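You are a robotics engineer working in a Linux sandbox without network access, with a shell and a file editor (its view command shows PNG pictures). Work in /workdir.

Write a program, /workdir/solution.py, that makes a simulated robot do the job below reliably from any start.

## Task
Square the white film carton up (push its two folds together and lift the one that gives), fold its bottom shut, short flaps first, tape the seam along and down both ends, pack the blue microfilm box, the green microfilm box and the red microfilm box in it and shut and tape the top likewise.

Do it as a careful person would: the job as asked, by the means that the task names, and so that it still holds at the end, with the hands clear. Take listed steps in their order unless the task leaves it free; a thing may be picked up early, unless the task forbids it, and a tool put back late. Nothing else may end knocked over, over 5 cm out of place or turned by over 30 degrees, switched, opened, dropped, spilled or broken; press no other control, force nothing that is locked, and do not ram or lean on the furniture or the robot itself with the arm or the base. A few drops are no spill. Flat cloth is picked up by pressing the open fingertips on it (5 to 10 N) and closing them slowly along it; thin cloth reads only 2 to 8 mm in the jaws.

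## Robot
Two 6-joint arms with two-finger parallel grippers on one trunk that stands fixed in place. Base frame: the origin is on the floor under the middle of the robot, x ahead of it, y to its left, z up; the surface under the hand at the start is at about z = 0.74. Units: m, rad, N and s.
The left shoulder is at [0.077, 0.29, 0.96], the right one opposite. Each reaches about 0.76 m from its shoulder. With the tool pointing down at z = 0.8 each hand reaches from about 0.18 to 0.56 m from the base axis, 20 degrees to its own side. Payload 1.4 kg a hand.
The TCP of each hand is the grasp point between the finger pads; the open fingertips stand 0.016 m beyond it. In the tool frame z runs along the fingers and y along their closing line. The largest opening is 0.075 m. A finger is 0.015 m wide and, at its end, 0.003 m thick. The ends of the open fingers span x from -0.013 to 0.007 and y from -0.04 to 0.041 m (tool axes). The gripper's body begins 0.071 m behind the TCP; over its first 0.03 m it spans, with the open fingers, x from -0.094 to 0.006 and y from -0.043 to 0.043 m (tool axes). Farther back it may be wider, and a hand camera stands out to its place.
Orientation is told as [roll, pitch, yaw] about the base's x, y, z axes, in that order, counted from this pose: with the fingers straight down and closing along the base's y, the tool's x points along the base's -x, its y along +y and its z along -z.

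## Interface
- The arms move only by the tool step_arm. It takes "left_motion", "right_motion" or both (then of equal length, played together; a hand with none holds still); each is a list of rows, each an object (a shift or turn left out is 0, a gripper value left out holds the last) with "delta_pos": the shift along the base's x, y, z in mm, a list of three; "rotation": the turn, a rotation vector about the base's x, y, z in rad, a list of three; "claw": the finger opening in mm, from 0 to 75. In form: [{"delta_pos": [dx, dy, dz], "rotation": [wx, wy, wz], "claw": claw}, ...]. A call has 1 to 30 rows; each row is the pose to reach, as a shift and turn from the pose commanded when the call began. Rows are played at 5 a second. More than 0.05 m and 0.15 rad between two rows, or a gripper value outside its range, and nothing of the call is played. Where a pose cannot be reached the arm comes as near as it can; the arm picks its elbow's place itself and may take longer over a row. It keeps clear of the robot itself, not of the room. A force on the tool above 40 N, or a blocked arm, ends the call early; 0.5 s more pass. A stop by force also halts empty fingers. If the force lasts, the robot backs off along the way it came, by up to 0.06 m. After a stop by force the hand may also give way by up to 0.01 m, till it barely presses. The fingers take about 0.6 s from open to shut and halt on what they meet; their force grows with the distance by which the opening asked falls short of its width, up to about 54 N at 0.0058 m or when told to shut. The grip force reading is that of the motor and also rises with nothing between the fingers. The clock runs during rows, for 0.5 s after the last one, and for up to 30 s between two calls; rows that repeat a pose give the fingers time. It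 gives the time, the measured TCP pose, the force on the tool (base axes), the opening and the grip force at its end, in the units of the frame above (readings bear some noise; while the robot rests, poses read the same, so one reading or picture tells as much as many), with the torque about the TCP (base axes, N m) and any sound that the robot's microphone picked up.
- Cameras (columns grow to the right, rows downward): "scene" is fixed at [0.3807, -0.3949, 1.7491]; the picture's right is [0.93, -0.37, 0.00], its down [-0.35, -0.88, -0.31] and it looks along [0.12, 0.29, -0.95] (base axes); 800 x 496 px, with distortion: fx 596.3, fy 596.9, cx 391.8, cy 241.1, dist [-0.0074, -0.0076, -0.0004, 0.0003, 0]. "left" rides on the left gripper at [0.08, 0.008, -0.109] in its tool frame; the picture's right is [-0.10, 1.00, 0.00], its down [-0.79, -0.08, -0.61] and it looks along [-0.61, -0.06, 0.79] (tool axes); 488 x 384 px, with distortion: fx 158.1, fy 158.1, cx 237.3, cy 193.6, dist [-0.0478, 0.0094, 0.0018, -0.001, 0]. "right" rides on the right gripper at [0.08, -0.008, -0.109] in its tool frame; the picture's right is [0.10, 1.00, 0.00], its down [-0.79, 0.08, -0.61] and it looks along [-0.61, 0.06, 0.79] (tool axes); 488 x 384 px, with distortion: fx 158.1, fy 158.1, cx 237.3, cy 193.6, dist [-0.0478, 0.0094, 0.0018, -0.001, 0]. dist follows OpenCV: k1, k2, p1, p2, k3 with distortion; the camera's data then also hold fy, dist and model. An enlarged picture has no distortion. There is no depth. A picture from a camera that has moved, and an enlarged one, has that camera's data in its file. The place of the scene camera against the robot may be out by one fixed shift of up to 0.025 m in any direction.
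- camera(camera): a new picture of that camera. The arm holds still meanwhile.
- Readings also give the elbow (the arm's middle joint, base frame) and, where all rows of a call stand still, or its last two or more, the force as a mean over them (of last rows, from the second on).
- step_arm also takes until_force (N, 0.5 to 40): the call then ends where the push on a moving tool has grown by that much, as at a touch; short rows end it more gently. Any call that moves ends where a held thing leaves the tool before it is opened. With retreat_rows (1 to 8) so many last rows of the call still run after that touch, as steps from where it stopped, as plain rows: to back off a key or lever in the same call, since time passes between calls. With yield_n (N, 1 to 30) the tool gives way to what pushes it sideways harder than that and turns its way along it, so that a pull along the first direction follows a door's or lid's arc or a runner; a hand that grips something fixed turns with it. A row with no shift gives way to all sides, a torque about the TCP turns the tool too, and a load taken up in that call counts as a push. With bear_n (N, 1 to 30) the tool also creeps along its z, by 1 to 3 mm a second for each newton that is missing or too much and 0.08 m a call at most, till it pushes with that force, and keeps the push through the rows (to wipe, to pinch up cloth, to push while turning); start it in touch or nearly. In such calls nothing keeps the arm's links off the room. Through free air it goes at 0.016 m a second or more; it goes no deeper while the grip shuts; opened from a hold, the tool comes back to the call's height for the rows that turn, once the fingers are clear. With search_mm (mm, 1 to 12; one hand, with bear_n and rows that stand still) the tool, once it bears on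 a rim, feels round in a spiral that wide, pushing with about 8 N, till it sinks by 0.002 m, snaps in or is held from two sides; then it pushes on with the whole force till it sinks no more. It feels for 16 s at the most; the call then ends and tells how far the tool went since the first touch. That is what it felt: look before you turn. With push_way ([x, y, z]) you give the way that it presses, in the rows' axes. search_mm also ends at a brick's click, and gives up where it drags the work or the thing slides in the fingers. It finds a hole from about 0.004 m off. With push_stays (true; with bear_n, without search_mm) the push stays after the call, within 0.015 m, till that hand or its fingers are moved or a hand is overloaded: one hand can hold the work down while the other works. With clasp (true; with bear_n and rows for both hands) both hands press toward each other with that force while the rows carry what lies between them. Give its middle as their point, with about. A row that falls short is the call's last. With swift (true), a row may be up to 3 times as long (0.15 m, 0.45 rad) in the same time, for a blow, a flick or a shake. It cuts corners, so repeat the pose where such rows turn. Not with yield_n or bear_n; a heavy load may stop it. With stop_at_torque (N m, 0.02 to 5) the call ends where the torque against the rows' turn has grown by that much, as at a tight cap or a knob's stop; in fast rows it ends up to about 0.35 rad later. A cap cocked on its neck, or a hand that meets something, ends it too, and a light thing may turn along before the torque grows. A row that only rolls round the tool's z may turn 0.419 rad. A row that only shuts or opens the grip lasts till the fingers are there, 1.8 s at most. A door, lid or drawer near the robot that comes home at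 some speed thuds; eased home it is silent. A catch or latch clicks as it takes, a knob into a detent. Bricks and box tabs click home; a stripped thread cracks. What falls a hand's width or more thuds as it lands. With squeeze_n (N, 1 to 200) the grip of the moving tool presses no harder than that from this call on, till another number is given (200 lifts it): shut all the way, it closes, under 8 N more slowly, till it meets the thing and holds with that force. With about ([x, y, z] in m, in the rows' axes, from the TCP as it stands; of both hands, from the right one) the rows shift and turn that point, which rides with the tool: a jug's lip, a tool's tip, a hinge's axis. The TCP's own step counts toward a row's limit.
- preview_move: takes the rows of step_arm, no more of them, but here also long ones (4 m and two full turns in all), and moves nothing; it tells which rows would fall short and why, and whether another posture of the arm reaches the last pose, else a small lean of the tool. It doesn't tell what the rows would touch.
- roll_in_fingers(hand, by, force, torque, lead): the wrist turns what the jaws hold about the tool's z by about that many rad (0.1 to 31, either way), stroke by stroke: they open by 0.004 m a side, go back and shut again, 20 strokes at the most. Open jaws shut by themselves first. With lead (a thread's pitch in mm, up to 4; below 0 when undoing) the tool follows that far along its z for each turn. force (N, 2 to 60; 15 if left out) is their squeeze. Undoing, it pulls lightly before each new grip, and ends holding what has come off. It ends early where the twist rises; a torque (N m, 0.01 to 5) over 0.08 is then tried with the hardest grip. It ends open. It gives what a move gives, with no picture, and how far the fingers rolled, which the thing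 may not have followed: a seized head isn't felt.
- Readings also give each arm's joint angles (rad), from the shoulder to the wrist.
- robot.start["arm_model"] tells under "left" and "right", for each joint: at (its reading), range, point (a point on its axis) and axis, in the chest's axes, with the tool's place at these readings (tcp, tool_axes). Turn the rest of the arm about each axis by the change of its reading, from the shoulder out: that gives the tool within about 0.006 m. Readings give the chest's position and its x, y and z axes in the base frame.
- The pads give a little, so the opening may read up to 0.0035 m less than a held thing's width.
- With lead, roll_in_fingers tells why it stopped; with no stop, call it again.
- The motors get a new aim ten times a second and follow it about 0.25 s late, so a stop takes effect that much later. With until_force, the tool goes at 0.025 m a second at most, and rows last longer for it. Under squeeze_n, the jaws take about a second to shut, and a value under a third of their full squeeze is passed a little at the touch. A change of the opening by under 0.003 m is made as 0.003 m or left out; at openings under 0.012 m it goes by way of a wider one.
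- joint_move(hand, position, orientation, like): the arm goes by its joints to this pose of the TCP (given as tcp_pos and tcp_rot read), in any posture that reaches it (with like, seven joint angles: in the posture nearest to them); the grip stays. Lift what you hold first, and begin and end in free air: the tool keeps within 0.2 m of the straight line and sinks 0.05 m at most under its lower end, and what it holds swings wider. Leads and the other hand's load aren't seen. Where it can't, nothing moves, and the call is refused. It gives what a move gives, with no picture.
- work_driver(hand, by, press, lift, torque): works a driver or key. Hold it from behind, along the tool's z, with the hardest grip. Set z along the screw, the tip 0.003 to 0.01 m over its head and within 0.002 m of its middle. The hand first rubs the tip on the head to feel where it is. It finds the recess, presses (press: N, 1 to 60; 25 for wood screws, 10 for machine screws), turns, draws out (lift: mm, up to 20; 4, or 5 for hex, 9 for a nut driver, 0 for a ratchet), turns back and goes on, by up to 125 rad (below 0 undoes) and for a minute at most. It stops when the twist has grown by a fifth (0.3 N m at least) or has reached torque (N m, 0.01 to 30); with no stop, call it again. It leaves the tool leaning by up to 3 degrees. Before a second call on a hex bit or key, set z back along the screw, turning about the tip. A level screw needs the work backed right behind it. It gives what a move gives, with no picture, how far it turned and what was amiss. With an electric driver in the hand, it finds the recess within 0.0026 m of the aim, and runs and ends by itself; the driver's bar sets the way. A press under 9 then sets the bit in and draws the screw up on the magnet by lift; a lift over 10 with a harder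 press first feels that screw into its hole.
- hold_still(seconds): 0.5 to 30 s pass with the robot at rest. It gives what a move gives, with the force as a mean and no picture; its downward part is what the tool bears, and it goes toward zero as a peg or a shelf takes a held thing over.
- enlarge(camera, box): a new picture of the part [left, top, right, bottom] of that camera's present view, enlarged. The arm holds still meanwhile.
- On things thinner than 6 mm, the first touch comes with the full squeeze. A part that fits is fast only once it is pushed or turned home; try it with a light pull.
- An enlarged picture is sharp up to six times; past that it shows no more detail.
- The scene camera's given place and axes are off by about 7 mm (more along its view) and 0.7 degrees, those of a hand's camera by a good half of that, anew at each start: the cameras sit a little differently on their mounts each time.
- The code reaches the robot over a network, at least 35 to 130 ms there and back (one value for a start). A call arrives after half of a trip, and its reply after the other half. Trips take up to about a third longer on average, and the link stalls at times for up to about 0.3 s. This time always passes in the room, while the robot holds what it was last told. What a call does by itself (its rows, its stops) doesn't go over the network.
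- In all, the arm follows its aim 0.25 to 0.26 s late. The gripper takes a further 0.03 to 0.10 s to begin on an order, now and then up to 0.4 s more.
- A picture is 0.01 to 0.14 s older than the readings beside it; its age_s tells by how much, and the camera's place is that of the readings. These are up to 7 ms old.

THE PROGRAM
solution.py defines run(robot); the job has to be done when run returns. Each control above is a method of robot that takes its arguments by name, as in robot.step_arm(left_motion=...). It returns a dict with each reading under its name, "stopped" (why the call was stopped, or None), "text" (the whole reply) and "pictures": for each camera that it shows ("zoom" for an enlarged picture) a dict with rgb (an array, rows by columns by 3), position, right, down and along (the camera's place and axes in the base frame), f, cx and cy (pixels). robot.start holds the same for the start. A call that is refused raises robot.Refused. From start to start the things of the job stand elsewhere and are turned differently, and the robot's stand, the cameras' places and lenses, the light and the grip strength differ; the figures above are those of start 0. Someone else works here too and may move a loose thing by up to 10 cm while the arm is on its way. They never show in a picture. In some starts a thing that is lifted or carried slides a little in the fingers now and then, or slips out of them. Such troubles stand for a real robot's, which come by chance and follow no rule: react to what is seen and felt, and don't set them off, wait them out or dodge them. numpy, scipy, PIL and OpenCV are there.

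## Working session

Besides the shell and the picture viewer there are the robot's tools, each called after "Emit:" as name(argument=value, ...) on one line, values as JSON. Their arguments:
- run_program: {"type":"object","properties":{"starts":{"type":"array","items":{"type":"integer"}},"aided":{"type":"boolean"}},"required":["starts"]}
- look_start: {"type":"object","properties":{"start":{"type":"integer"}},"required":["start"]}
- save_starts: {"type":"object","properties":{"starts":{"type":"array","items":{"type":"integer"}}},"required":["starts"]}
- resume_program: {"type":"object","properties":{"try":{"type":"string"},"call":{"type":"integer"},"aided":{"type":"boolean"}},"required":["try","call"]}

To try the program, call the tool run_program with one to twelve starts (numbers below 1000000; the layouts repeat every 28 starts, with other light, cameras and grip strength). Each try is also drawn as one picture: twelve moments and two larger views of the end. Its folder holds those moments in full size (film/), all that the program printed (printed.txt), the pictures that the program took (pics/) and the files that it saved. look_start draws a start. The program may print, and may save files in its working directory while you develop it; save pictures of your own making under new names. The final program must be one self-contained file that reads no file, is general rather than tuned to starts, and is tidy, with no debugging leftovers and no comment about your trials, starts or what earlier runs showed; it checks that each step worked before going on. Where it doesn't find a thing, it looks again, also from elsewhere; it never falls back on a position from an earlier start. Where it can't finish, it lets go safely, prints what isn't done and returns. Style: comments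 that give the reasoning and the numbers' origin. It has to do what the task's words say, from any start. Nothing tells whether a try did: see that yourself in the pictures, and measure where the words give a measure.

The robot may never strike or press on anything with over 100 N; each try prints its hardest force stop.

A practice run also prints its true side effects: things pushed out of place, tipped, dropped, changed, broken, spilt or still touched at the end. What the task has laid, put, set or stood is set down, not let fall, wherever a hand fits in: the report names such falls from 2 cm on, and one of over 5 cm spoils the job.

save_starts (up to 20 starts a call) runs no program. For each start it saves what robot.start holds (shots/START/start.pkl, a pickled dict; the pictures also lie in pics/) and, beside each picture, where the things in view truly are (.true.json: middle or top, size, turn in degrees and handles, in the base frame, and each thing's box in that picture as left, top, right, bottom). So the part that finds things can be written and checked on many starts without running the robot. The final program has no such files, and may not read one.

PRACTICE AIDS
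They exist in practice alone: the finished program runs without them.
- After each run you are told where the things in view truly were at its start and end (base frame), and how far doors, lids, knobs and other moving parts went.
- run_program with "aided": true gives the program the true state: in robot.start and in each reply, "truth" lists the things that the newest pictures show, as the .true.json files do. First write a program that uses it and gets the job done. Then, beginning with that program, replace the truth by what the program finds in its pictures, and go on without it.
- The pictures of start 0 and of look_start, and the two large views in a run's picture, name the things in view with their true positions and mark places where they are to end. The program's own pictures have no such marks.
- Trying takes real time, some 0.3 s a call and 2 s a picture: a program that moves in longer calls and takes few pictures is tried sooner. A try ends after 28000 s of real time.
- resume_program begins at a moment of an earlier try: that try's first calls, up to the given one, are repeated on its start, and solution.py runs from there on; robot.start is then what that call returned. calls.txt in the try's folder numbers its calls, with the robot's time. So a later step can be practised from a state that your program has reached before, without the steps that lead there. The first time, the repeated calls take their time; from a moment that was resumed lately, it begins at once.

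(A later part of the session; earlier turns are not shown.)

```bash
cd /workdir && cat p/00_geo.py p/10_arm.py p/20_hands.py
```

```text
import math
import re
from contextlib import suppress
from dataclasses import dataclass, replace
import cv2
import numpy as np
from scipy.optimize import least_squares
from scipy.spatial.transform import Rotation

EX, EY, EZ = np.eye(3)
DOWN = np.diag([-1.0, 1.0, -1.0])          # tool axes at roll = pitch = yaw = 0
HANDS = ("left", "right")
SIDE = {"left": 1.0, "right": -1.0}        # sign of y on each hand's own side
OTHER = {"left": "right", "right": "left"}
TIP = np.array([0.0, 0.0, 0.016])          # fingertips in the tool frame
rad = np.radians


class Failed(Exception):
    """A step that did not work."""


# ---------------------------------------------------------------- geometry

def unit(v):
    v = np.asarray(v, float)
    return v / np.linalg.norm(v)


def rot(axis, angle):
    return cv2.Rodrigues(unit(axis) * angle)[0]


def rotvec(R):
    return Rotation.from_matrix(R).as_rotvec()


def pose(p, R=np.eye(3)):
    T = np.eye(4)
    T[:3, :3], T[:3, 3] = R, p
    return T


def inv(T):
    return pose(-T[:3, :3].T @ T[:3, 3], T[:3, :3].T)


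def app(T, points):
    return np.asarray(points, float) @ T[:3, :3].T + T[:3, 3]


def axes(z, x):
    """The rotation whose z is as given and whose x is as near to the given one as can be."""
    z = unit(z)
    x = unit(np.asarray(x, float) - z * np.dot(x, z))
    return np.column_stack([x, np.cross(z, x), z])


def tip_pose(p, R, tip=TIP):
    """The tool pose that brings the tool's point `tip` to p."""
    return pose(np.asarray(p, float) - R @ np.asarray(tip, float), R)


def moved(T, shift):
    return pose(T[:3, 3] + shift, T[:3, :3])


def raised(T, height):
    return moved(T, EZ * height)


def backed(T, distance):
    return moved(T, -T[:3, 2] * distance)


def between(A, B, f):
    turn = rotvec(B[:3, :3] @ A[:3, :3].T)
    return pose(A[:3, 3] + f * (B[:3, 3] - A[:3, 3]), cv2.Rodrigues(turn * f)[0] @ A[:3, :3])


def apart(A, B):
    """Distance and angle between two poses."""
    cosine = (np.trace(A[:3, :3].T @ B[:3, :3]) - 1) / 2
    return np.linalg.norm(A[:3, 3] - B[:3, 3]), math.acos(min(1.0, max(-1.0, cosine)))


def wrap(angle, period=2 * np.pi):
    return (angle + period / 2) % period - period / 2


def flat_pose(x, y, yaw, z=0.0):
    return pose([x, y, z], rot(EZ, yaw))


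def yaw_of(T):
    return math.atan2(T[1, 0], T[0, 0])


# ---------------------------------------------------------------- the arms

JOINTS = [0, 1, 3, 4, 5, 6]                # of the seven readings the third is a fixed dummy
STIFFNESS = np.array([300, 350, 350, 17, 13.5, 11.5])     # N m / rad: joint torque over lag, as read


class Arm:
    """Kinematics from robot.start: a yaw joint, three parallel pitch joints, a wrist yaw and a roll."""

    def __init__(self, start, hand):
        model = start["arm_model"][hand]
        chest = pose(start["chest position"], np.array(start["chest axes"]).T)
        self.at = np.array(model["at"])[JOINTS]
        self.axis = np.array([unit(chest[:3, :3] @ model["axis"][i]) for i in JOINTS])
        self.point = app(chest, np.array(model["point"])[JOINTS])
        self.lo, self.hi = np.array(model["range"])[JOINTS].T
        tool = np.array(model["tool_axes"])
        self.tool = chest @ pose(model["tcp"], axes(tool[2], tool[0]))
        # The last two axes meet in the wrist point, which is fixed in the tool and lies in the arm's plane.
        self.point[4] += self.axis[4] * np.dot(self.point[5] - self.point[4], self.axis[4])
        self.wrist = app(inv(self.tool), self.point[4])
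        self.heading = math.atan2(*(self.point[3] - self.point[0])[1::-1])
        plane = (self.point - self.point[0]) @ rot(EZ, self.heading)
        self.shoulder = plane[1, [0, 2]]
        links = np.diff(plane[1:5, [0, 2]], axis=0)
        self.length, self.slope = np.hypot(*links.T), np.arctan2(links[:, 1], links[:, 0])
        self.sense = -np.sign(self.axis[1:4] @ rot(EZ, self.heading)[:, 1])

    def chain(self, q):
        """The tool's pose, and the joints' places and axes."""
        T, points, directions = np.eye(4), [], []
        for axis, point, turn in zip(self.axis, self.point, q - self.at):
            points.append(T[:3, :3] @ point + T[:3, 3])
            directions.append(T[:3, :3] @ axis)
            R = cv2.Rodrigues(axis * turn)[0]
            T = T @ pose(point - R @ point, R)
        return T @ self.tool, np.array(points), np.array(directions)

    def fk(self, q):
        return self.chain(q)[0]

    def ik(self, T, margin=0.02):
        """The joint angles for a tool pose, or None if any comes nearer to its stop than margin."""
        wrist = app(T, self.wrist) - self.point[0]
        heading = math.atan2(wrist[1], wrist[0])
        along = T[:3, 2] @ rot(EZ, heading)
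        pitch = math.atan2(along[2], along[0])
        r = math.hypot(wrist[0], wrist[1]) - self.shoulder[0] - self.length[2] * math.cos(pitch)
        h = wrist[2] - self.shoulder[1] - self.length[2] * math.sin(pitch)
        a, b = self.length[:2]
        cosine = (r * r + h * h - a * a - b * b) / (2 * a * b)
        if abs(cosine) > 0.985:            # a straight elbow has no stiffness along the arm to plan on
            return None
        bend = math.acos(cosine)
        upper = math.atan2(h, r) + math.atan2(b * math.sin(bend), a + b * cosine)
        change = wrap(np.array([upper, upper - bend, pitch]) - self.slope)
        q = self.at.copy()
        q[0] += wrap(heading - self.heading) * np.sign(self.axis[0, 2])
        q[1:4] += self.sense * wrap(np.diff(change, prepend=0.0))
        if np.any(q[:4] < self.lo[:4] + margin) or np.any(q[:4] > self.hi[:4] - margin):
            return None
        # What is left of the orientation is a turn about the fifth axis and then one about the sixth.
        rest = self.tool[:3, :3] @ self.fk(q)[:3, :3].T @ T[:3, :3] @ self.tool[:3, :3].T
        five, six = self.axis[4:]
        turn = math.atan2(np.dot(np.cross(six, rest @ six), five), np.dot(six, rest @ six))
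        rest = rot(five, -turn) @ rest
        q[4] += turn
        q[5] = wrap(q[5] + math.atan2(np.dot(np.cross(five, rest @ five), six), np.dot(five, rest @ five)))
        return q if np.all(q > self.lo + margin) and np.all(q < self.hi - margin) else None

    def slack(self, T):
        """How far the joint nearest to its stop is from it at this pose."""
        q = self.ik(T, 0.0)
        return -1.0 if q is None else np.minimum(q - self.lo, self.hi - q).min()

    def against(self, T, loads):
        """The pose to ask for so that the tool comes to rest at T under these loads, each a point of the
        tool and the force on it. The joints give like springs, so this also sets the force of a push."""
        q = self.ik(T, -1.0)
        if q is None:
            raise Failed("a pose is out of reach")
        _, points, directions = self.chain(q)
        torque = sum((np.cross(app(T, at) - points, force) * directions).sum(1) for at, force in loads)
        return self.fk(q - torque / STIFFNESS)

    def balls(self, q, on_tool):
        """The arm and what rides on its tool, as rows of x, y, z, radius. The forearm does not start at
        the elbow's axis but from a housing 0.06 m out from it; the fifth joint's motor stands out, too."""
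        T, joint, directions = self.chain(q)
        line = joint[3] - joint[2]
        corner = joint[2] + 0.057 * line - 0.23 * self.sense[1] * np.cross(line, directions[2])
        motor = unit(np.cross(directions[3], joint[4] - joint[3])) * self.sense[2]
        links = [np.c_[np.linspace(a, b, n), np.full(n, radius)] for a, b, n, radius in (
            (joint[4], joint[4] + 0.07 * motor, 3, 0.033), (joint[3], joint[4], 3, 0.04),
            (corner, joint[3], 8, 0.04), (joint[1], joint[2], 7, 0.045))]
        return np.vstack([np.c_[app(T, on_tool[:, :3]), on_tool[:, 3]]] + links)


def gripper_balls(opening):
    """The gripper in its own frame, as the hand and scene cameras show it: wedge-shaped fingers, flat on
    the +x side and slanted on the other, then the rail, the motor, the wrist and the camera on its stalk."""
    balls = []
    for z in (0.016, 0.006, -0.005, -0.018, -0.032, -0.046, -0.06):
        slant = np.interp(-z, [-0.016, 0.03, 0.06], [-0.006, -0.045, -0.095])
        thick = np.interp(-z, [-0.016, 0.009, 0.065], [0.003, 0.007, 0.026])
        for x in np.linspace(slant, 0.007, int((0.007 - slant) / 0.022) + 2):
            balls += [(x, s * (opening / 2 + t), z, 0.0) for s in (-1, 1) for t in (0.0, thick)]
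    balls += [(x, y, -0.081, 0.012) for x in np.linspace(-0.085, -0.005, 5) for y in np.linspace(-0.033, 0.033, 4)]
    balls += [(-0.044, 0, z, 0.032) for z in (-0.11, -0.135, -0.167)]
    balls += [(x, 0, -0.122, 0.01) for x in (0.0, 0.02, 0.04, 0.06)] + [(0.087, 0, -0.12, 0.02)]
    return np.array(balls)


class Room:
    """Obstacles as boxes, each a pose and its half sizes."""

    def __init__(self, boxes):
        self.names = list(boxes)
        self.R = np.array([T[:3, :3] for T, _ in boxes.values()])
        self.middle = np.array([T[:3, 3] for T, _ in boxes.values()])
        self.half = np.array([half for _, half in boxes.values()], float)

    def gaps(self, balls):
        """How far each box is from the nearest ball."""
        d = np.abs((balls[None, :, :3] - self.middle[:, None]) @ self.R) - self.half[:, None]
        return (np.linalg.norm(np.maximum(d, 0), axis=2) + np.minimum(d.max(2), 0) - balls[:, 3]).min(1)


def ball_gap(a, b):
    return (np.linalg.norm(a[:, None, :3] - b[None, :, :3], axis=2) - a[:, 3:] - b[:, 3]).min()


def find_way(start, goal, free, lo, hi):
    """Joint angles leading from start to goal through free postures: straight if that is free, else by
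    two trees grown toward each other (RRT-connect), and then with its corners cut."""
    def clear(a, b):
        n = int(np.abs(b - a).max() / 0.04) + 1
        order = sorted(range(1, n + 1), key=lambda i: -(i & -i))      # coarse to fine, to fail early
        return all(free(a + (b - a) * i / n) for i in order)

    def grow(tree, target):
        i = int(np.argmin(np.linalg.norm(np.array([path[-1] for path in tree]) - target, axis=1)))
        step = target - tree[i][-1]
        q = tree[i][-1] + step * min(1.0, 0.35 / max(np.abs(step).max(), 1e-9))
        if not clear(tree[i][-1], q):
            return None
        tree.append(tree[i] + [q])
        return q

    if clear(start, goal):
        return [start, goal]
    dice = np.random.default_rng(0)
    trees = [[start]], [[goal]]
    for k in range(1500):
        one, other = trees[k % 2], trees[1 - k % 2]
        around = start + (goal - start) * dice.random()
        q = grow(one, np.clip(around + dice.normal(0, 0.4 + k / 600, 6), lo, hi))
        met = q
        while met is not None:
            met = grow(other, q)
            if met is not None and np.allclose(met, q):
                way = trees[0][-1] + trees[1][-1][-2::-1]
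                for _ in range(40):
                    i, j = sorted(dice.integers(0, len(way), 2))
                    if j > i + 1 and clear(way[i], way[j]):
                        way = way[:i + 1] + way[j:]
                return way
    return None




# ---------------------------------------------------------------- moving

ARM_GAP = 0.03                             # the robot refuses to bring its arms much nearer to each other
NO_BALLS = np.zeros((0, 4))


class Hands:
    """Both arms: what they were last told, where they are, and moves along lines or round obstacles."""

    def __init__(self, robot):
        self.robot = robot
        self.reply = robot.start
        # The robot's own model of each arm gives poses as they are read and told. Ours gives them as they
        # truly are, once the zeros of its joints are known; all but `read` and `told` goes by ours.
        self.model = {h: Arm(robot.start, h) for h in HANDS}
        self.arm = {h: Arm(robot.start, h) for h in HANDS}
        self.told = {h: self.read(h) for h in HANDS}
        self.aim = dict(self.told)
        self.load = {h: NO_BALLS for h in HANDS}               # balls of what is carried, in the tool frame
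        self.weight = {h: [] for h in HANDS}                   # and its weight as a load
        self.pressing = set()                                  # hands that stay where they bear on something
        self.heard = ""                                        # the sounds during the last move

    def obstacles(self):
        return {}

    def read(self, hand):
        turn = Rotation.from_euler("xyz", self.reply[hand + "_tcp_rot"]).as_matrix()
        return pose(self.reply[hand + "_tcp_pos"], turn @ DOWN)

    def at(self, hand):
        q = self.joints(hand)
        return self.arm[hand].fk(q) @ inv(self.model[hand].fk(q)) @ self.read(hand)

    def as_read(self, hand, T):
        q = self.arm[hand].ik(T, -1.0)
        if q is None:
            raise Failed("a pose is out of reach")
        return self.model[hand].fk(q)

    def set_zeros(self, hand, zeros):
        self.arm[hand].at = self.model[hand].at - zeros
        self.aim[hand] = self.at(hand)

    def joints(self, hand):
        return np.array(self.reply[hand + "_joint angles"])[JOINTS]

    def width(self, hand):
        return self.reply[hand + "_width"]

    def shape(self, hand, opening=None):
        return np.vstack([gripper_balls(self.width(hand) if opening is None else opening), self.load[hand]])

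    def carry(self, hand, grip=None, balls=NO_BALLS, weight=0.0, middle=(0, 0, 0)):
        """Note what a hand holds; grip is the tool's pose in the thing's frame."""
        back = np.eye(4) if grip is None else inv(grip)
        self.load[hand] = np.c_[app(back, balls[:, :3]), balls[:, 3]]
        self.weight[hand] = [(app(back, middle), -weight * EZ)]

    def pushing(self, hand, T, force=(0, 0, 0), at=TIP):
        """The aim with which the tool rests at T, bears what it carries and pushes with this force."""
        return self.arm[hand].against(T, self.weight[hand] + [(at, -np.asarray(force, float))])

    def wait(self, seconds):
        self.reply = self.robot.hold_still(seconds=seconds)

    def go(self, left=None, right=None, step=0.03, turn=0.1, claw=None, rest=0, **options):
        """Straight moves through one pose or a list of them for each hand, by step and turn a row, with
        `rest` still rows at the end. claw gives openings in m."""
        claw = claw or {}
        goals = {h: T if isinstance(T, list) else [T] for h, T in zip(HANDS, (left, right)) if T is not None}
        ways = {h: [self.told[h]] + [self.as_read(h, T) for T in goals[h]] for h in goals}
        count = max([len(w) for w in ways.values()] + [2])
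        ways.update({h: [self.told[h]] * count for h in claw if h not in ways})
        rows = []
        for k in range(count - 1):
            n = max(1, math.ceil(max(max(np.divide(apart(w[k], w[k + 1]), (step, turn))) for w in ways.values())))
            rows += [{h: between(w[k], w[k + 1], (i + 1) / n) for h, w in ways.items()} for i in range(n)]
        rows += rows[-1:] * rest
        self.heard = ""
        while rows:
            resting = {h: self.told[h] for h in HANDS if h not in ways}
            why = self.play(rows[:30], claw, options)
            self.aim.update({h: self.at(h) for h in goals})
            if why is None:
                rows = rows[30:]
                continue
            for h, T in resting.items():           # a stop makes the other hand let up, too
                self.play([{h: between(self.told[h], T, f)} for f in (0.25, 0.5, 0.75, 1)], {}, {})
            if "left the tool" not in why or any(len(self.load[h]) for h in ways):
                raise Failed("a move was cut short: " + why)
            # A flap sliding off an empty hand counts as a lost load, too; that move simply goes on.
            rows = rows[int(re.search(r"row (\d+)", why).group(1)) - 1:]
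            rows = [{h: between(self.told[h], rows[0][h], f) for h in ways} for f in (0.33, 0.67)] + rows
        self.aim.update({h: goals[h][-1] for h in goals})

    def play(self, rows, claw, options):
        """One call of the robot; returns why it was cut short, or None."""
        motion = {h + "_motion": [{"delta_pos": (1e3 * (row[h][:3, 3] - self.told[h][:3, 3])).tolist(),
                                   "rotation": rotvec(row[h][:3, :3] @ self.told[h][:3, :3].T).tolist(),
                                   **({"claw": 1e3 * claw[h]} if h in claw else {})} for row in rows]
                  for h in rows[0]}
        self.reply = self.robot.step_arm(**motion, **options)
        self.heard += str(self.reply.get("heard", ""))
        why = self.reply["stopped"] or ("out of reach" if "out of reach" in self.reply["text"] else None)
        # After a stop the robot counts on from where the tools are.
        self.told.update(rows[-1] if why is None else {h: self.read(h) for h in HANDS})
        return why

    def move(self, hand, poses, claw=None, **options):
        self.go(**{hand: poses}, claw=None if claw is None else {hand: claw}, **options)

    def jaws(self, hand, opening, **options):
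        self.go(claw={hand: opening}, rest=2, **options)

    def bear(self, hand, force):
        """Push with this force, and no other, from where the tool is, and stay there."""
        self.move(hand, self.pushing(hand, self.at(hand), force), step=0.008, rest=1)
        self.pressing.add(hand)

    def let_up(self, hand):
        self.pressing.discard(hand)
        self.move(hand, self.at(hand), step=0.008, rest=1)
        self.move(hand, raised(self.aim[hand], 0.04), step=0.01)

    def catch_up(self, ends):
        """Soft arms trail what friction holds back, so add what these hands still lack of their ends."""
        for _ in range(3):
            self.go(**{h: moved(self.aim[h], (T - self.at(h))[:3, 3] * [1, 1, 0]) for h, T in ends.items()},
                    step=0.006, rest=2)

    def room(self, ignore=()):
        return Room({name: box for name, box in self.obstacles().items() if not name.startswith(tuple(ignore))})

    def clearance(self, hand, poses, shape, room, margin=0.06):
        """The least gap to the obstacles over these poses; -1 if one of them is out of reach."""
        joints = []
        for T in poses:
            joints.append(self.arm[hand].ik(T, margin))
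            if joints[-1] is None:
                return -1.0
        return min(room.gaps(self.arm[hand].balls(q, shape)).min() for q in joints)

    def gap(self, hand, name, T=None):
        """How near the hand and its load are to the obstacles of this name."""
        shape = self.shape(hand)
        room = Room({key: box for key, box in self.obstacles().items() if key.startswith(name)})
        return room.gaps(np.c_[app(self.at(hand) if T is None else T, shape[:, :3]), shape[:, 3]]).min()

    def back_off(self, hand):
        """Draw the hand back along its fingers, upward or aside, whichever way is the most open."""
        T = self.at(hand)
        ways = [[moved(T, way * d) for d in (0.012, 0.025, 0.04, 0.055)]
                for way in (-T[:3, 2], EZ, unit(EZ - T[:3, 2] * 1.01), SIDE[hand] * EY, -EX)]
        ways = [way for way in ways if self.arm[hand].slack(way[-1]) > 0.03] or ways[:1]
        way = max(ways, key=lambda way: sum(self.gap(hand, "", T) for T in way))
        self.move(hand, self.pushing(hand, way[-1]), step=0.012)

    def withdraw(self, hand, claw=None):
        self.travel(hand, pose([0.3, SIDE[hand] * 0.4, 1.0], rot(EY, -rad(15)) @ DOWN), claw)

    def travel(self, hand, goal, claw=None, ignore=(), margin=0.025, step=0.04):
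        """Bring one hand to a pose, round the obstacles and the other arm."""
        arm, other = self.arm[hand], OTHER[hand]
        goal = self.pushing(hand, goal)
        start, end = arm.ik(self.aim[hand], -0.01), arm.ik(goal, 0.0)
        if end is None:
            raise Failed("a pose is out of the %s arm's reach" % hand)
        start = self.joints(hand) if start is None else start
        room = self.room(ignore)
        shape = self.shape(hand) if claw is None else np.vstack([self.shape(hand), gripper_balls(claw)])
        fellow = self.arm[other].balls(self.joints(other), self.shape(other))[::2]

        def gaps(q):
            balls = arm.balls(q, shape)
            return np.append(room.gaps(balls), ball_gap(balls[::2], fellow) - ARM_GAP)

        # What is nearer than the margin at either end may be passed as near as that, but only near that end.
        ends = [(q, np.minimum(gaps(q), margin) - 0.003) for q in (start, end)]
        if ends[1][1].min() < -0.015:
            log("    goal", dict(zip(room.names + ["arm"], gaps(end).round(3))))  #D
            raise Failed("the %s arm has no room at its goal" % hand)

        def free(q):
            need = np.min([least + 0.06 * np.abs(q - there).max() for there, least in ends], axis=0)
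            return np.all(gaps(q) > np.minimum(need, np.maximum(ends[0][1], ends[1][1])))

        way = find_way(start, end, free, np.maximum(arm.lo + 0.05, [-1.6, -1, 0.4, -2, 0, -3]), arm.hi - 0.05)
        if way is None:
            raise Failed("no free way for the %s arm" % hand)
        poses = []
        for a, b in zip(way, way[1:]):
            n = int(max(np.abs(b - a).max() / 0.09, apart(arm.fk(a), arm.fk(b))[0] / (0.8 * step))) + 1
            poses += [arm.fk(a + (b - a) * (i + 1) / n) for i in range(n)] + [arm.fk(b)]
        self.move(hand, poses[:-1], claw, step=step + 0.008, turn=0.145)
```

```bash
cd /workdir && cat p/30_things.py p/50_carry.py p/55_tape.py
```

```text
# ---------------------------------------------------------------- the things of the job
# Sizes are those of the job's own things, measured once from enlarged pictures.

TABLE = 0.74
LONG, WIDE, CARD = 0.12, 0.085, 0.0035     # half length and width between the inner faces; thickness
WALL, END_WALL, FLAP = 0.058, 0.0545, 0.085    # half heights of the long and short walls; flap length
OPEN, SHUT = (0, 0, 0, 0), (90, 90, 90, 90)    # flap angles: near, left, far, right
SPRUNG = 42                                # where a long flap that has been shut springs back to
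BOX = np.array([0.049, 0.02, 0.049])       # half sizes of a microfilm box
COLOURS = ("blue", "green", "red")
FLAT = 2.0                                 # degrees between the walls of the flat carton
JAWS_OPEN = 0.072
FORK = 0.04
STRADDLE = 0.05                            # the opening with which one hand holds both long flaps down


@dataclass
class Carton:
    """The carton at a place on the table: x away from the robot, y along its length to the left.
    Lying, the place is under its lower long wall and the upper flaps face the robot."""
    place: np.ndarray
    standing: bool = False
    square: float = 90.0                   # angle between a long and a short wall
    upper: tuple = OPEN
    lower: tuple = OPEN
    taped: bool = False                    # whether tape holds the upper flaps down

    def middle(self):
        """The frame in the middle of the tube, z toward the upper flaps."""
        if self.standing:
            return self.place @ pose(EZ * (WALL + (FLAP if self.lower == OPEN else CARD)))
        a = rad(self.square)
        return self.place @ pose([0, -WIDE * math.cos(a), WIDE * math.sin(a) + CARD], rot(EY, -np.pi / 2))

    def top(self):
        """The frame in the middle of the opening, at the height of the long flaps' creases."""
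        return self.middle() @ pose(EZ * WALL)

    def plates(self):
        """Walls and flaps as boxes: a pose and half sizes each."""
        a, middle, plates = rad(self.square), self.middle(), {}
        across = WIDE * np.array([math.sin(a), -math.cos(a), 0])
        corners = [-across - LONG * EY, -across + LONG * EY, across + LONG * EY, across - LONG * EY]
        for i in range(4):
            p, q = corners[i], corners[(i + 1) % 4]
            along, half, height = unit(q - p), np.linalg.norm(q - p) / 2, (WALL, END_WALL)[i % 2]
            out = np.cross(EZ, along)
            plates["wall %d" % i] = (middle @ pose((p + q + out * CARD) / 2, axes(out, along)),
                                     [half, height, CARD / 2])
            for end, angles in ((1, self.upper), (-1, self.lower)):
                c, s = math.cos(rad(angles[i])), math.sin(rad(angles[i]))
                way, face = end * EZ * c - out * s, out * c + end * EZ * s
                centre = (p + q + way * FLAP + face * CARD) / 2 + end * EZ * height
                plates["flap %d %d" % (i, end)] = (middle @ pose(centre, axes(face, along)),
                                                   [half, FLAP / 2, CARD / 2])
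        return plates


# The tape gun's frame, as it lies: x from the handle to the roller, z up. The tape leaves toward +y.
ROLLER, ROLLER_R = np.array([0.141, -0.05, 0.0]), 0.0125
ROLL, ROLL_R = np.array([0.034, 0.0075, 0.0]), 0.055
HANDLE_Y, GUN_HALF = -0.017, np.array([0.154, 0.063, 0.029])
HANDLE = (pose([-0.092, HANDLE_Y, 0]), (0.0615, 0.011, 0.015))
GUN_BALLS = np.array([(x, HANDLE_Y, 0, 0.016) for x in np.linspace(-0.14, -0.03, 6)]
                     + [(*(ROLL + 0.03 * rot(EZ, a)[:, 0]), 0.029) for a in np.arange(8) * np.pi / 4]
                     + [(x, y, z, 0.0125) for x, y in ((0.141, -0.05), (0.137, -0.03), (0.11, -0.028))
                        for z in (-0.016, 0.016)])
BOX_BALLS = np.array([(x, 0, z, 0.02) for x in np.linspace(-0.032, 0.032, 3) for z in np.linspace(-0.029, 0.029, 3)])


@dataclass(frozen=True)
class Kind:
    """What is needed to find, grip and carry a loose thing."""
    title: str
    hand: str
    lookouts: list                         # where that hand looks for it; None is the scene camera
    blocks: list                           # its shape as an obstacle
    balls: np.ndarray                      # and as a load
    width: float                           # in the jaws
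    squeeze: float
    weight: float
    middle: tuple = (0, 0, 0)


KINDS = {colour: Kind(colour + " box", "left", [None, (0.36, 0.22, 1.0), (0.42, 0.04, 1.02), (0.4, 0.4, 1.0)],
                      [(np.eye(4), BOX)], BOX_BALLS, 0.04, 20, 1.5) for colour in COLOURS}
KINDS["gun"] = Kind("tape gun", "right", [(0.42, -0.5, 0.96), (0.32, -0.42, 1.0), (0.42, -0.6, 0.96), None],
                    [(pose([0.066, 0, 0]), (0.088, *GUN_HALF[1:])), HANDLE], GUN_BALLS, 0.022, 200, 4.3, (0.02, 0, 0))


def leaning(side, lean, pitch=0.0, turn=0.0):
    """Fingers down and closing along x, the wrist leaning toward the side's end (+1 left) and back toward
    the robot by pitch, all turned about the vertical. The camera is on the left. Angles in degrees."""
    down = [0, -side * math.sin(rad(lean)), -math.cos(rad(lean))]
    return rot(EZ, rad(turn)) @ rot(EY, -rad(pitch)) @ axes(down, EY)


def on_flap(out, crease, angle, r):
    """A point on a flap's outer face, r from its crease, with the flap's direction and outward normal."""
    c, s = math.cos(rad(angle)), math.sin(rad(angle))
    way, face = EZ * c - out * s, out * c + EZ * s
    return crease + way * r + face * CARD, way, face


def fork(side, angle):
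    """Jaws open by FORK astride a short flap, with the pad of the outer finger on it."""
    point, _, _ = on_flap(side * EY, side * EY * LONG - EZ * CARD, angle, 0.062)
    lean = np.interp(angle, [0, 55], [0, 18])
    return tip_pose(point, rot(EX, -side * rad(lean)) @ rot(EY, -rad(43)) @ DOWN, TIP + side * EY * FORK / 2)


def creaser(side, angle):
    """Shut fingertips on the middle of a short flap. The left hand has its slanted side toward the flap,
    so it must lean farther to stay clear of it."""
    point, _, face = on_flap(side * EY, side * EY * LONG - EZ * CARD, angle, 0.06)
    lean = np.interp(angle, [0, 105], [58, 34] if side > 0 else [42, 20])
    return tip_pose(point + 0.0015 * face, leaning(side, lean, 15 if side > 0 else 25))


def presser(height):
    """The right gripper with its slanted side level, which is long enough to lie on both short flaps."""
    z = rot(EZ, rad(2)) @ rot(EX, -rad(49.5)) @ EY
    return tip_pose([-0.034, 0.066, height], axes(z, EZ), (-0.006, 0, 0.016))


def flap_grip(side):
    """Jaws on the left or right short flap, in the frame of the carton's middle. So high up, the arms only
    reach with their wrists well back."""
    return pose([-0.012, side * (LONG + CARD / 2), END_WALL + FLAP - 0.01], rot(EY, -rad(43)) @ DOWN)


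def edge_grip(slant, bend=0.0):
    """The left jaws on the free edge of the far long flap, in the frame of the carton's middle. They point
    to the right, slant degrees from square to that edge, and bend the flap outward."""
    R = axes(-EZ * math.cos(rad(slant)) - EY * math.sin(rad(slant)), -EZ)
    return pose([WIDE + CARD / 2, 0.02, WALL + FLAP - 0.014], rot(EY, rad(bend)) @ R)


def long_grip(side, angle):
    """The left jaws round the left edge of the far (+1) or near long flap. They point nearly along its
    crease, so that folding it is mostly a roll of the wrist."""
    point, way, face = on_flap(side * EX, side * EX * WIDE, angle, 0.052)
    slant = rad(70 if side > 0 else 80)
    return pose(point - face * CARD / 2 + EY * 0.103, axes(-way * math.cos(slant) - EY * math.sin(slant), -way))


def anchor(angle, lift=0.0):
    """The right fingertips on the far flap, as upright as the wrist allows, so that their pads bite."""
    point, _, face = on_flap(EX, EX * WIDE, angle, 0.055)
    return tip_pose(point + face * lift - EY * 0.075, leaning(-1, 11, 10))


def holder(angle, lift=0.0):
    """The left hand, open by STRADDLE, with its near fingertip on the near flap. When that is shut, the
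    other fingertip is on the far flap."""
    point, _, face = on_flap(-EX, -EX * WIDE, angle, WIDE - 0.018)
    R = leaning(1, 36, np.interp(angle, [0, 90], [15, 0]), 22)
    return tip_pose(point + face * lift + EY * 0.078, R, TIP - np.sign(R[0, 1]) * EY * (STRADDLE / 2 + 0.001))


def steadier(lift=0.0):
    """The shut left fingertips on the lid. Of all poses this keeps the left arm farthest above the right
    one, while that leads the gun down the left end wall."""
    heading = rot(EZ, rad(-42))
    R = axes(heading @ rot(EY, -rad(32)) @ -EZ, -heading[:, 0]) @ rot(EZ, rad(-26))
    return tip_pose([-0.018, 0.062, CARD + lift], R)


def clasp(side, slant, turn):
    """A shut hand's tips at the origin, on an end wall; a slant of 90 degrees is square to it. Only the
    pads bite, and they only touch within 30 degrees of that. The hand is rolled by turn, top away."""
    z = rot(EY, rad(25)) @ [math.cos(rad(slant)), -side * math.sin(rad(slant)), 0]
    return tip_pose(np.zeros(3), axes(z, -side * EY) @ rot(EZ, -side * rad(turn)), (0.005, 0, 0.016))


def gun_grip(flip, x, lean=0):
    """The tool in the gun's frame, from above on the handle; flip 1 has the camera toward the roller.
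    With a lean the wrist stays back toward the handle's end."""
    return backed(pose([x, HANDLE_Y, 0], rot(EY, -rad(lean)) @ axes(-EZ, flip * EX)), -0.008)


def box_grip(flip, x=0.0, lean=0, tilt=0, depth=0.014):
    """The tool in a box's frame (x along it, z up), on its two large faces and depth below its top."""
    return pose([x, 0, BOX[2] - depth], rot(EX, rad(tilt)) @ rot(EY, -rad(lean)) @ axes(-EZ, flip * EX))


def gun_at(y, z, lean):
    """The gun's pose with its roller over the seam, the handle leaning to the left by lean degrees."""
    return tip_pose([0, y, z], axes(-EX, -rot(EX, -rad(lean)) @ EZ), ROLLER)


# ---------------------------------------------------------------- taking and setting down

HOVER = 0.065                              # from here the hand's camera shows the whole thing between the fingers
# Grips in the order of preference. Far things are only reached with a leaning or tilted hand.
GUN_GRIPS = [gun_grip(-1, x, lean) for lean in (0, 15, 30, 45) for x in (-0.07, -0.1)]
TAPING_GRIP = gun_grip(1, -0.05)           # near the roll, so that the roller's lever on the wrist is short
# For packing, the hand is straight and set toward the camera's side, which must pass outside the near flap.
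PACKING_GRIPS = [box_grip(flip, 0.018 * flip, 0, tilt) for tilt in (0, 12, -12) for flip in (1, -1)]
BOX_GRIPS = [box_grip(flip, x, lean, tilt, 0.02) for tilt in (0, 10, -10, 20, -20, 30, -30, 40, -40)
             for lean in (0, 20, -20, 40, -40, 60, -60) for x in (0, -0.022, 0.022) for flip in (1, -1)]


def settled(grip):
    """Jaws that shut askew on a light thing turn it square to them."""
    return pose(grip[:3, 3], axes(grip[:3, 2] * [1, 0, 1], grip[:3, 0]))


class Carrier(Eyes):
    """Takes loose things and sets them down."""

    def __init__(self, robot):
        super().__init__(robot)
        self.held = {}                     # hand: name, grip and where the thing was taken from

    def fits(self, name, T, grip, room, least=0.012):
        """Whether the open hand can come down to this grip on the thing at T, and lift it."""
        poses = [T @ grip, backed(T @ grip, HOVER), raised(T @ grip, 0.035)]
        return self.clearance(KINDS[name].hand, poses, gripper_balls(JAWS_OPEN), room, 0.08) > least

    def take(self, name, choose):
        """Grip a thing as choose(pose) says and lift it a little. The hand's camera has the last word on
        where it is, as it may have been moved while the arm was on its way."""
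        kind = KINDS[name]
        hand = kind.hand
        for _ in range(6):
            if name not in self.loose:
                self.find(name)
            before = self.loose[name]
            grip = choose(before)
            self.travel(hand, backed(before @ grip, HOVER), JAWS_OPEN, margin=0.02)
            seen = spot(self.view(hand), name, before)
            log("    take", name, xy_yaw(before), seen is not None and xy_yaw(seen))  #D
            if seen is None:
                del self.loose[name]
                continue
            shift, turn = apart(before, seen)
            if shift > 0.035 or turn > rad(20):
                self.loose[name] = seen
                continue
            T = self.loose[name] = between(before, seen, 0.9 if name == "gun" else 0.6)
            if not all(self.arm[hand].ik(P) is not None for P in (T @ grip, raised(T @ grip, 0.034))):
                continue
            self.move(hand, [backed(T @ grip, HOVER - 0.015), T @ grip], step=0.012, turn=0.06, rest=1)
            self.jaws(hand, 0.0, squeeze_n=kind.squeeze)
            self.wait(0.5)
            log("    width", self.width(hand))  #D
            if not -0.006 < self.width(hand) - kind.width < 0.016:
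                self.jaws(hand, JAWS_OPEN)
                self.move(hand, backed(T @ grip, HOVER), step=0.02)
                continue
            self.held[hand] = name, settled(grip), self.loose.pop(name)
            self.carry(hand, settled(grip), kind.balls, kind.weight, kind.middle)
            self.move(hand, self.pushing(hand, raised(T @ grip, 0.03)), step=0.01, rest=2)
            self.check_grip(hand)
            return
        raise Failed("the %s could not be gripped" % kind.title)

    def check_grip(self, hand):
        kind = KINDS[self.held[hand][0]]
        if self.width(hand) < kind.width - 0.008:
            raise Failed("the %s has slipped out of the fingers" % kind.title)

    def set_down(self, hand, T):
        """Stand what the hand holds at T. It aims 3 mm low, so that the thing rests before the jaws open."""
        name, grip, _ = self.held[hand]
        self.travel(hand, raised(T @ grip, 0.03), margin=0.02, step=0.03)
        self.check_grip(hand)
        self.move(hand, self.pushing(hand, raised(T @ grip, -0.003)), step=0.008, rest=2)
        self.release(hand)
        self.move(hand, T @ grip, JAWS_OPEN, rest=3)
        self.loose[name] = T
        self.move(hand, backed(T @ grip, HOVER), step=0.02)
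        seen = spot(self.view(hand), name, T)
        log("    set", name, xy_yaw(T), seen is not None and xy_yaw(seen))  #D
        if seen is None or apart(seen, T)[0] > 0.025 or apart(seen, T)[1] > rad(15):
            self.find(name)

    def release(self, hand):
        del self.held[hand]
        self.carry(hand)

    def shift(self, name, grips, places, then=lambda: None):
        """Move a thing to the first of these places to which one of the grips can bring it."""
        chosen = []

        def choose(T):
            room = self.room([name])
            chosen[:] = self.plan_shift(name, T, grips, places, room) or self.plan_shift(name, T, grips, places, room, 0.003)
            if not chosen:
                raise Failed("no grip reaches the " + KINDS[name].title)
            return chosen[0]

        self.take(name, choose)
        then()
        self.set_down(KINDS[name].hand, chosen[1])

    def plan_shift(self, name, T, grips, places, room, least=0.012):
        for grip in grips:
            if self.fits(name, T, grip, room, least):
                for place in places:
                    if self.fits(name, place, settled(grip), room, least):
                        return grip, place
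        return ()

    def free_at(self, name, T, room, gap):
        balls = KINDS[name].balls
        return room.gaps(np.c_[app(T, balls[:, :3]), balls[:, 3]]).min() > gap


# ---------------------------------------------------------------- taping

ROLLER_FORCE = 6                           # N; the tape takes from about 3 N on
IN_HAND = app(inv(TAPING_GRIP), ROLLER)
# The tape is heard to come off the roll once every 20 mm: that makes 3 times for a tail and 12 for the seam.
TAIL, SEAM = 3, 12


class Taper:
    """Leads the gun's roller over the shut carton. Points are y, z and the gun's lean, in the frame of the
    carton's top; `out` is the normal of a face. At the end of its long lever the roller is up to 10 mm
    from where it is read, so the faces are felt for, and the way along them is counted by ear."""

    def __init__(self, hands, top):
        self.hands, self.top = hands, top
        self.offset = np.zeros(3)      # where the roller is read, less where it truly is
        self.rips = 0

    def tool(self, point, shift=0.0):
        return self.top @ moved(gun_at(*point), self.offset + shift) @ TAPING_GRIP

    def aim(self, point, out=EZ, lift=0.0, force=0.0):
        return self.hands.pushing("right", self.tool(point, out * lift), -force * self.top[:3, :3] @ out, IN_HAND)

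    def height(self, point, out):
        """How far the roller stands off the face, as that is thought to lie."""
        return np.dot(out, app(inv(self.top) @ self.hands.at("right"), IN_HAND) - self.offset - (0, *point[:2]))

    def lead(self, *aims):
        self.hands.move("right", list(aims), step=0.005, turn=0.05, rest=1)
        self.hands.check_grip("right")
        if "snap" in self.hands.heard and self.rips < TAIL:        # it had caught on the other seam's tail
            self.rips = 0
        self.rips += "rip" in self.hands.heard
        log("      roller", (1e3 * (app(inv(self.top) @ self.hands.at("right"), IN_HAND) - self.offset)).round(), (1e3 * self.offset).round(), self.hands.heard, dev_roller(self) if self.hands.heard and self.rips % 3 == 0 else "")  #D

    def feel(self, point, out, start=0.016):
        """Come down on a face till the roller stays behind its aim. In free air it trails by 4 mm at most."""
        for lift in np.arange(start, -0.035, -0.005):
            self.lead(self.aim(point, out, lift))
            height = self.height(point, out)
            if height > lift + 0.007:
                self.offset += out * height
                log("    felt", dev_roller(self))  #D
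                return
        raise Failed("the roller does not meet the carton")

    def press(self, point, out):
        """Roll on to a point. False if the roller has gone over an edge."""
        self.lead(self.aim(point, out, 0, ROLLER_FORCE))
        if self.height(point, out) < -0.006 and abs(point[0]) > 0.08 and point[1] > -0.025:
            return False
        self.offset += out * self.height(point, out)
        return True

    def lay(self, points, out, total):
        """Roll through the points, less than 20 mm apart, till the tape has been heard so often in all.
        Returns the point reached."""
        k = last = spare = 0
        shifts = [0.012, -0.024, 0.034, -0.044]
        while k < len(points) and self.rips < total + spare:
            before = self.rips
            if not self.press(points[k], out):
                if k > 1 or not shifts:
                    break
                # It has slipped off backward, so it is set down again a little farther on.
                self.lead(self.aim(points[0], out, 0.012))
                self.offset += 0.007 * unit([0, *np.subtract(points[1], points[0])[:2]])
                self.lead(self.aim(points[0], out, 0.012), self.aim(points[0], out))
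                k, shifts = -1, shifts[:-1]
            elif self.rips > before:
                last = k
            elif math.dist(points[k][:2], points[last][:2]) > 0.038:
                if not shifts:
                    break
                # The tape only takes within 13 mm of the seam: go back, and try to one side, then the other.
                self.lead(self.aim(points[k], out), self.aim(points[k], out, 0.012))
                self.offset[0] += shifts.pop(0)
                self.lead(self.aim(points[last], out, 0.012), self.aim(points[last], out))
                k, spare = last - 1, spare + (last > 0)        # there it may be heard a second time
            k += 1
        if self.rips < total:
            raise Failed("the tape has not taken all along")
        self.rips = total
        return points[min(max(k, 1), len(points)) - 1]
```

```bash
cd /workdir && sed -n 1,300p p/60_job.py
```

```text
# ---------------------------------------------------------------- the job

BENCH_Y = -0.16         # the carton is taped here, where the right hand can lead the gun round both ends
PACK_Y = 0.09           # and packed here, where the left hand reaches straight down into all of it
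SLOTS = (-0.062, 0, 0.062)     # along the carton: room for a finger between boxes, and for the gripper at the ends
CARTON_WEIGHT = 1.2
CLEAR_Y = 0.27          # while it is squared, the carton leans out to y = 0.245


class Job(Carrier):
    def __init__(self, robot):
        super().__init__(robot)
        self.gun_home = None
        self.packed = []

    def flat_place(self):
        """Flat, the carton is 0.286 m deep; that fits between the table's edge and the leaflet."""
        return flat_pose(max(0.445, self.front + 0.15), BENCH_Y, 0, TABLE)

    def standing_place(self):
        """A turn of 3 degrees keeps both arms away from their joints' stops while folding and taping."""
        return flat_pose(max(0.43, self.front + 0.1), BENCH_Y, rad(3), TABLE)

    def packing_place(self):
        return flat_pose(max(0.39, self.front + 0.1), PACK_Y, 0, TABLE)

    def gun_places(self):
        """Out of the right arm's way, and turned so that it can be taken for taping."""
        room = self.room(["gun", "table", "stand"])
        places = [flat_pose(max(0.36, self.front + 0.06), y, rad(yaw), TABLE + GUN_HALF[2])
                  for y in (-0.67, -0.65, -0.63) for yaw in (30, 40)]
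        return [T for T in places if self.free_at("gun", T, room, 0.015)]

    def survey(self):
        if not self.calibrated:
            self.calibrate()
        view = self.view()
        self.read_table(view)
        seen = {colour: spot(view, colour) for colour in COLOURS}
        self.loose = {colour: T for colour, T in seen.items() if T is not None}
        self.find_carton()
        for name in KINDS:
            if name not in self.loose:
                self.find(name)

    def park_gun(self):
        def remember():
            if self.gun_home is None:
                self.gun_home = self.held["right"][2]

        if "gun" not in self.loose:
            self.find("gun")
        places = self.gun_places()
        if self.gun_home is None or not any(np.less(apart(self.loose["gun"], T), (0.025, rad(10))).all() for T in places):
            self.shift("gun", GUN_GRIPS, places, remember)

    def park_boxes(self):
        """Stand the boxes where they leave room for the work, and can be taken from straight above."""
        carton = Carton(self.packing_place(), True, lower=SHUT)
        # A straight hand reaches 0.55 m out; a deep stand leaves just room for three boxes in a row.
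        first = max(self.front + 0.028, 0.28)
        xs = np.arange(first, 0.551, min(0.085, (0.55 - first) / 2))
        row = [flat_pose(x, y, rad(yaw), TABLE + BOX[2]) for between_them in (0, 0.02, 0.04, 0.06)
               for y in (0.35, 0.33, 0.4, 0.45) for x in xs + between_them for yaw in (90, 270)]

        def parked(colour, T):
            later = Room({**{name: box for name, box in self.obstacles().items()
                             if not name.startswith((colour, "carton"))}, **carton.plates()})
            corners = block(T, BOX)
            return (corners[:, 1].min() > CLEAR_Y and corners[:, 1].max() < self.left_edge + 0.01
                    and any(self.fits(colour, T, grip, later, 0.004) for grip in PACKING_GRIPS))

        for _ in range(6):
            for colour in COLOURS:
                if colour not in self.packed and colour not in self.loose:
                    self.find(colour)
            waiting = [c for c in COLOURS if c not in self.packed and not parked(c, self.loose[c])]
            if not waiting:
                return
            plans = []
            for colour in waiting:
                room = self.room([colour, "table", "stand"])
                places = [T for T in row if self.free_at(colour, T, room, 0.03) and parked(colour, T)]
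                for rank, least in enumerate((0.012, 0.003)):
                    plan = self.plan_shift(colour, self.loose[colour], BOX_GRIPS, places, self.room([colour]), least)
                    if plan:
                        plans.append((rank, -self.loose[colour][1, 3], colour, places))
                        break
            if not plans:
                raise Failed("no grip reaches the %s box" % waiting[0])
            self.shift(min(plans)[2], BOX_GRIPS, min(plans)[3])
        raise Failed("the boxes are still in the way")

    def drag(self):
        """Slide the flat carton to the bench under a fingertip of each hand."""
        goal = self.flat_place()
        for _ in range(4):
            self.look()
            start = self.carton.place
            shift, turn = apart(start, goal)
            if shift < 0.022 and turn < rad(6):
                return

            def tip(hand, place, height, force=0.0):
                point = app(place, [-0.03, spots[hand], height])
                out = (point - self.arm[hand].point[0]) * [1, 1, 0]
                lean = np.interp(np.linalg.norm(out), [0.4, 0.56, 0.6], [0, rad(22), rad(28)])
                T = tip_pose(point, axes(unit(out) * math.sin(lean) - EZ * math.cos(lean), -out))
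                return self.pushing(hand, T, -force * EZ)

            # If the left hand can't reach it yet, the right one begins alone, on the carton's middle.
            spots = {"left": 0.07, "right": -0.2}
            if math.dist(app(start, [-0.03, 0.07, 0])[:2], self.arm["left"].point[0, :2]) > 0.6:
                spots = {"right": -WIDE}
            for hand in spots:
                self.travel(hand, tip(hand, start, 0.05), 0.0)
            self.check_carton()
            self.go(**{h: tip(h, start, 0.012) for h in spots}, step=0.01)
            self.go(**{h: tip(h, start, 0.004, 5) for h in spots}, step=0.004, rest=2)
            ends = {h: goal @ inv(start) @ self.at(h) for h in spots}
            self.go(**{h: [tip(h, between(start, goal, f), 0.004, 5) for f in np.linspace(0.1, 1, 10)] for h in spots},
                    step=0.012, rest=2)
            self.catch_up(ends)
            self.carton.place = goal
            self.go(**{h: raised(self.at(h), 0.04) for h in spots}, step=0.01)
        raise Failed("the flat carton does not follow the fingers")

    def look(self, *shapes):
        view = self.find_carton(*shapes)
        self.check_boxes(view)
        return view

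    def square(self):
        """The left fingertip holds the lower layer by the ledge where its long flap sticks out, 4 mm
        beyond the short flap above. The right one pushes the right fold toward the left one and, as it
        gives, lifts it along its arc. A crease only keeps 90 degrees after a bend to 135 held for 25 s."""
        self.drag()
        place = self.carton.place

        def left(x, z):
            return place @ tip_pose([x, 0, z], leaning(1, 10, 28))

        def right(point, angle=0):
            tilt = np.interp(angle, [0, 50, 90, 170], [0.25, 0.6, 0.7, 0.4])
            pitch = np.interp(angle, [90, 130], [0.4, 0.2])        # its camera has to pass the left wrist
            return place @ tip_pose(point, rot(EX, tilt) @ rot(EY, -pitch) @ DOWN, (0, 0.003, 0.016))

        def arc(angle, r=0.155):
            way = rot(EX, -rad(angle))
            return right([0, -LONG, 0.003] + way @ [0, -r, -np.interp(angle, [0, 20], [-low, 0.004])], angle)

        self.travel("left", left(-0.11, 0.04), 0.0)
        self.travel("right", right([0, -0.308, 0.04]), 0.0)
        self.check_carton()
        # The fingertips are not quite where they are read, so both feel for their level first.
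        self.go(left(-0.11, 0.022), right([0, -0.308, 0.014]), step=0.01)
        self.go(left(-0.11, 0), right([0, -0.308, -0.008]), step=0.004, rest=1)
        top = app(self.at("left"), TIP)[2] - TABLE
        low = app(self.at("right"), (0, 0.003, 0.016))[2] - TABLE
        log("    levels", top - 0.0112, low)  #D
        self.move("left", [left(-0.11, top + 0.01), left(-0.165, top + 0.01), left(-0.165, top - 0.004)], step=0.01)
        self.move("left", left(-0.134, top - 0.004), step=0.004)
        self.go(left(-0.132, top - 0.02), right([0, -0.303, low + 0.002]), step=0.004)
        self.move("right", [arc(angle) for angle in (*range(0, 20, 2), *range(20, 136, 5))], step=0.01)
        self.wait(25)
        self.move("right", [arc(angle) for angle in range(130, 74, -5)] + [arc(65, 0.2)])
        self.move("left", [left(-0.15, top + 0.03), left(-0.19, top + 0.06)], step=0.015)
        self.carton.square = 90.0
        self.withdraw("left")
        self.look(*[replace(self.carton, square=angle) for angle in (90, 80, 100, 65, 45, 25, FLAT)])
        if abs(self.carton.square - 90) > 10:
            raise Failed("the carton has not stayed square")

    def stand_up(self, goal):
        """Raise the lying carton by its upper long flap, so that the end that faced the robot points up.
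        That is mostly a roll of the wrist. Its far lower edge slides toward the robot meanwhile."""
        after = replace(self.carton, place=goal, standing=True, square=90.0)
        depth = after.middle()[2, 3] - TABLE
        start = self.carton.place @ pose([depth, -2 * WIDE * math.cos(rad(self.carton.square)), 0])

        def grip(angle, slant):
            edge = between(start, goal @ pose(-(WIDE + CARD) * EX), np.interp(angle, [10, 65], [0, 1]))
            middle = edge @ pose(EZ * np.interp(angle, [0, 10, 70, 90], [0, 0.008, 0.008, 0]), rot(EY, rad(angle - 90)))
            # The wrist's pitch ends short of the lying flap's level, so at first it bends that a little.
            return middle @ pose([WIDE + CARD, 0, depth]) @ edge_grip(slant, np.interp(angle, [0, 45], [22, 0]))

        def way(slant):
            poses = [grip(angle, slant) for angle in range(0, 91, 5)]
            return [moved(poses[0], -0.04 * start[:3, 0])] + poses + [moved(poses[-1], [0, 0.03, 0.035])]

        poses = max(map(way, range(55, 81, 5)), key=lambda poses: min(map(self.arm["left"].slack, poses)))
        self.withdraw("right")
        self.travel("left", poses[0], 0.055, margin=0.015)
        self.check_carton()
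        self.move("left", poses[1], step=0.01)
        self.grip_flaps("left")
        self.move("left", [self.pushing("left", T, CARTON_WEIGHT / 2 * EZ) for T in poses[2:-2]] + [poses[-2]],
                  step=0.012, turn=0.045, rest=2)
        self.jaws("left", 0.024)
        self.move("left", poses[-1], step=0.012)
        self.carton = after
        self.look()

    def carry_carton(self, goal):
        """Set the standing carton at goal, by its two open short flaps."""
        weight = CARTON_WEIGHT + sum(KINDS[colour].weight for colour in self.packed)

        def grips(carton, lift=0.0):
            return [self.pushing(h, raised(carton.middle() @ flap_grip(SIDE[h]), lift),
                                 (lift > 0) * weight / 2 * EZ, (0, 0, 0)) for h in HANDS]

        for _ in range(3):
            shift, turn = apart(self.carton.place, goal)
            if shift < 0.018 and turn < rad(4):
                return
            before, after = self.carton, replace(self.carton, place=goal)
            for hand, T in zip(HANDS, grips(before)):
                self.travel(hand, backed(T, 0.055), 0.055, margin=0.015)
            self.check_carton()
            self.go(*grips(before), step=0.012)
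            self.grip_flaps(*HANDS)
            self.go(*map(list, zip(grips(before, 0.01), grips(after, 0.01))), step=0.012, turn=0.05, rest=1)
            self.go(*grips(after), step=0.005, rest=1)
            self.go(claw=dict.fromkeys(HANDS, 0.03), rest=3)
            self.go(*[backed(self.aim[h], 0.055) for h in HANDS], step=0.02)
            self.carton = after
            self.look()
        raise Failed("the carton does not stay where it is set down")

    def grip_flaps(self, *hands):
        self.go(claw=dict.fromkeys(hands, 0.0), rest=2, squeeze_n=30)
        self.wait(0.5)
        log("    flap", *[self.width(h) for h in hands])  #D
        if not all(0.0012 < self.width(h) < 0.006 for h in hands):
            raise Failed("a flap is not between the fingers")

    def push_over(self):
        """Push the taped carton to the middle of the table, with two spread fingertips on its right end."""
        def tips(place, gap):
            return place @ tip_pose([0, -LONG - CARD - gap, 0.15], leaning(-1, 40, 20))

        start = self.carton.place
        goal = flat_pose(start[0, 3], 0, 0, TABLE)
        if start[1, 3] > -0.025:
            return
        self.travel("right", tips(start, 0.035), JAWS_OPEN, margin=0.018)
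        self.check_carton()
        self.move("right", [tips(start, 0.004), tips(goal, 0.002)], step=0.008, rest=1)
        self.move("right", tips(goal, 0.035), step=0.015)
        self.carton.place = goal
        self.look()

    def lay_down(self):
        """Lay the carton on its far side, so that its open flaps face the robot. With those under it there
        is nothing to grip, so it is clasped between two fingertips on its end walls. They are set off its
        centre of mass, so that it swings most of the way round when lifted; lowering it about its far
        edge does the rest."""
        self.push_over()
        carton, goal = self.carton, flat_pose(max(0.51, self.front + 0.155), 0, 0, TABLE)
        pivot = np.array([-0.068, 0, 0.15])
        span = 2 * (LONG + CARD)

        def tips(axle, turn, press=0.0, lift=0.0, back=0.0):
            # The wrists have only just the range for this slant, and less of it farther apart.
            return [self.pushing(h, axle @ pose(SIDE[h] * (span / 2 + back) * EY) @ clasp(SIDE[h], 77 - 150 * back, turn),
                                 lift * EZ - SIDE[h] * press * axle[:3, 1]) for h in HANDS]

        def carry(axles, turn, step):
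            self.go(*map(list, zip(*[tips(axle, turn, 10, CARTON_WEIGHT / 2) for axle in axles])), step=step, rest=2)

        axle = carton.place @ pose(pivot)
        for hand, T in zip(HANDS, tips(axle, -30, back=0.026)):
            self.travel(hand, T, 0.0, margin=0.015)
        self.check_carton()
        self.go(*tips(axle, -30), step=0.008)
        # The fingertips are not quite where they are read, so the carton itself tells their distance.
        for _ in range(2):
            self.go(*tips(axle, -30, 10), step=0.005, rest=2)
            left, right = (app(inv(axle) @ self.at(h), (0.005, 0, 0.016)) for h in HANDS)
            span = left[1] - right[1]
            log("    span", span, left, right, self.reply["left_ft_force"], self.reply["right_ft_force"])  #D
            if abs(span - 2 * (LONG + CARD)) > 0.022:
                raise Failed("the fingertips have not met the carton's end walls")
        arm = pivot - (WIDE + CARD) * EX
        arc = [goal @ pose(rot(EY, rad(angle)) @ arm - (WALL + FLAP) * EX) for angle in np.linspace(66, 90, 5)]
        height = np.linalg.norm(arm) + 0.016
        carry([pose(app(carton.place, [pivot[0] + 0.05, 0, height]), goal[:3, :3])], 10, 0.008)
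        carry([moved(arc[0], [-0.01, 0, TABLE + height - arc[0][2, 3]])], 10, 0.012)
        self.wait(1)
        self.view()  #D
        carry(arc, 10, 0.008)
        self.go(*tips(arc[-1], 10, back=0.004), step=0.006)
        self.go(*tips(arc[-1], 0, back=0.026), step=0.012)
        self.carton = Carton(goal, upper=carton.lower, lower=carton.upper)
        self.look(self.carton, replace(carton, place=goal))
        if self.carton.standing:
            raise Failed("the carton has not turned over")
```

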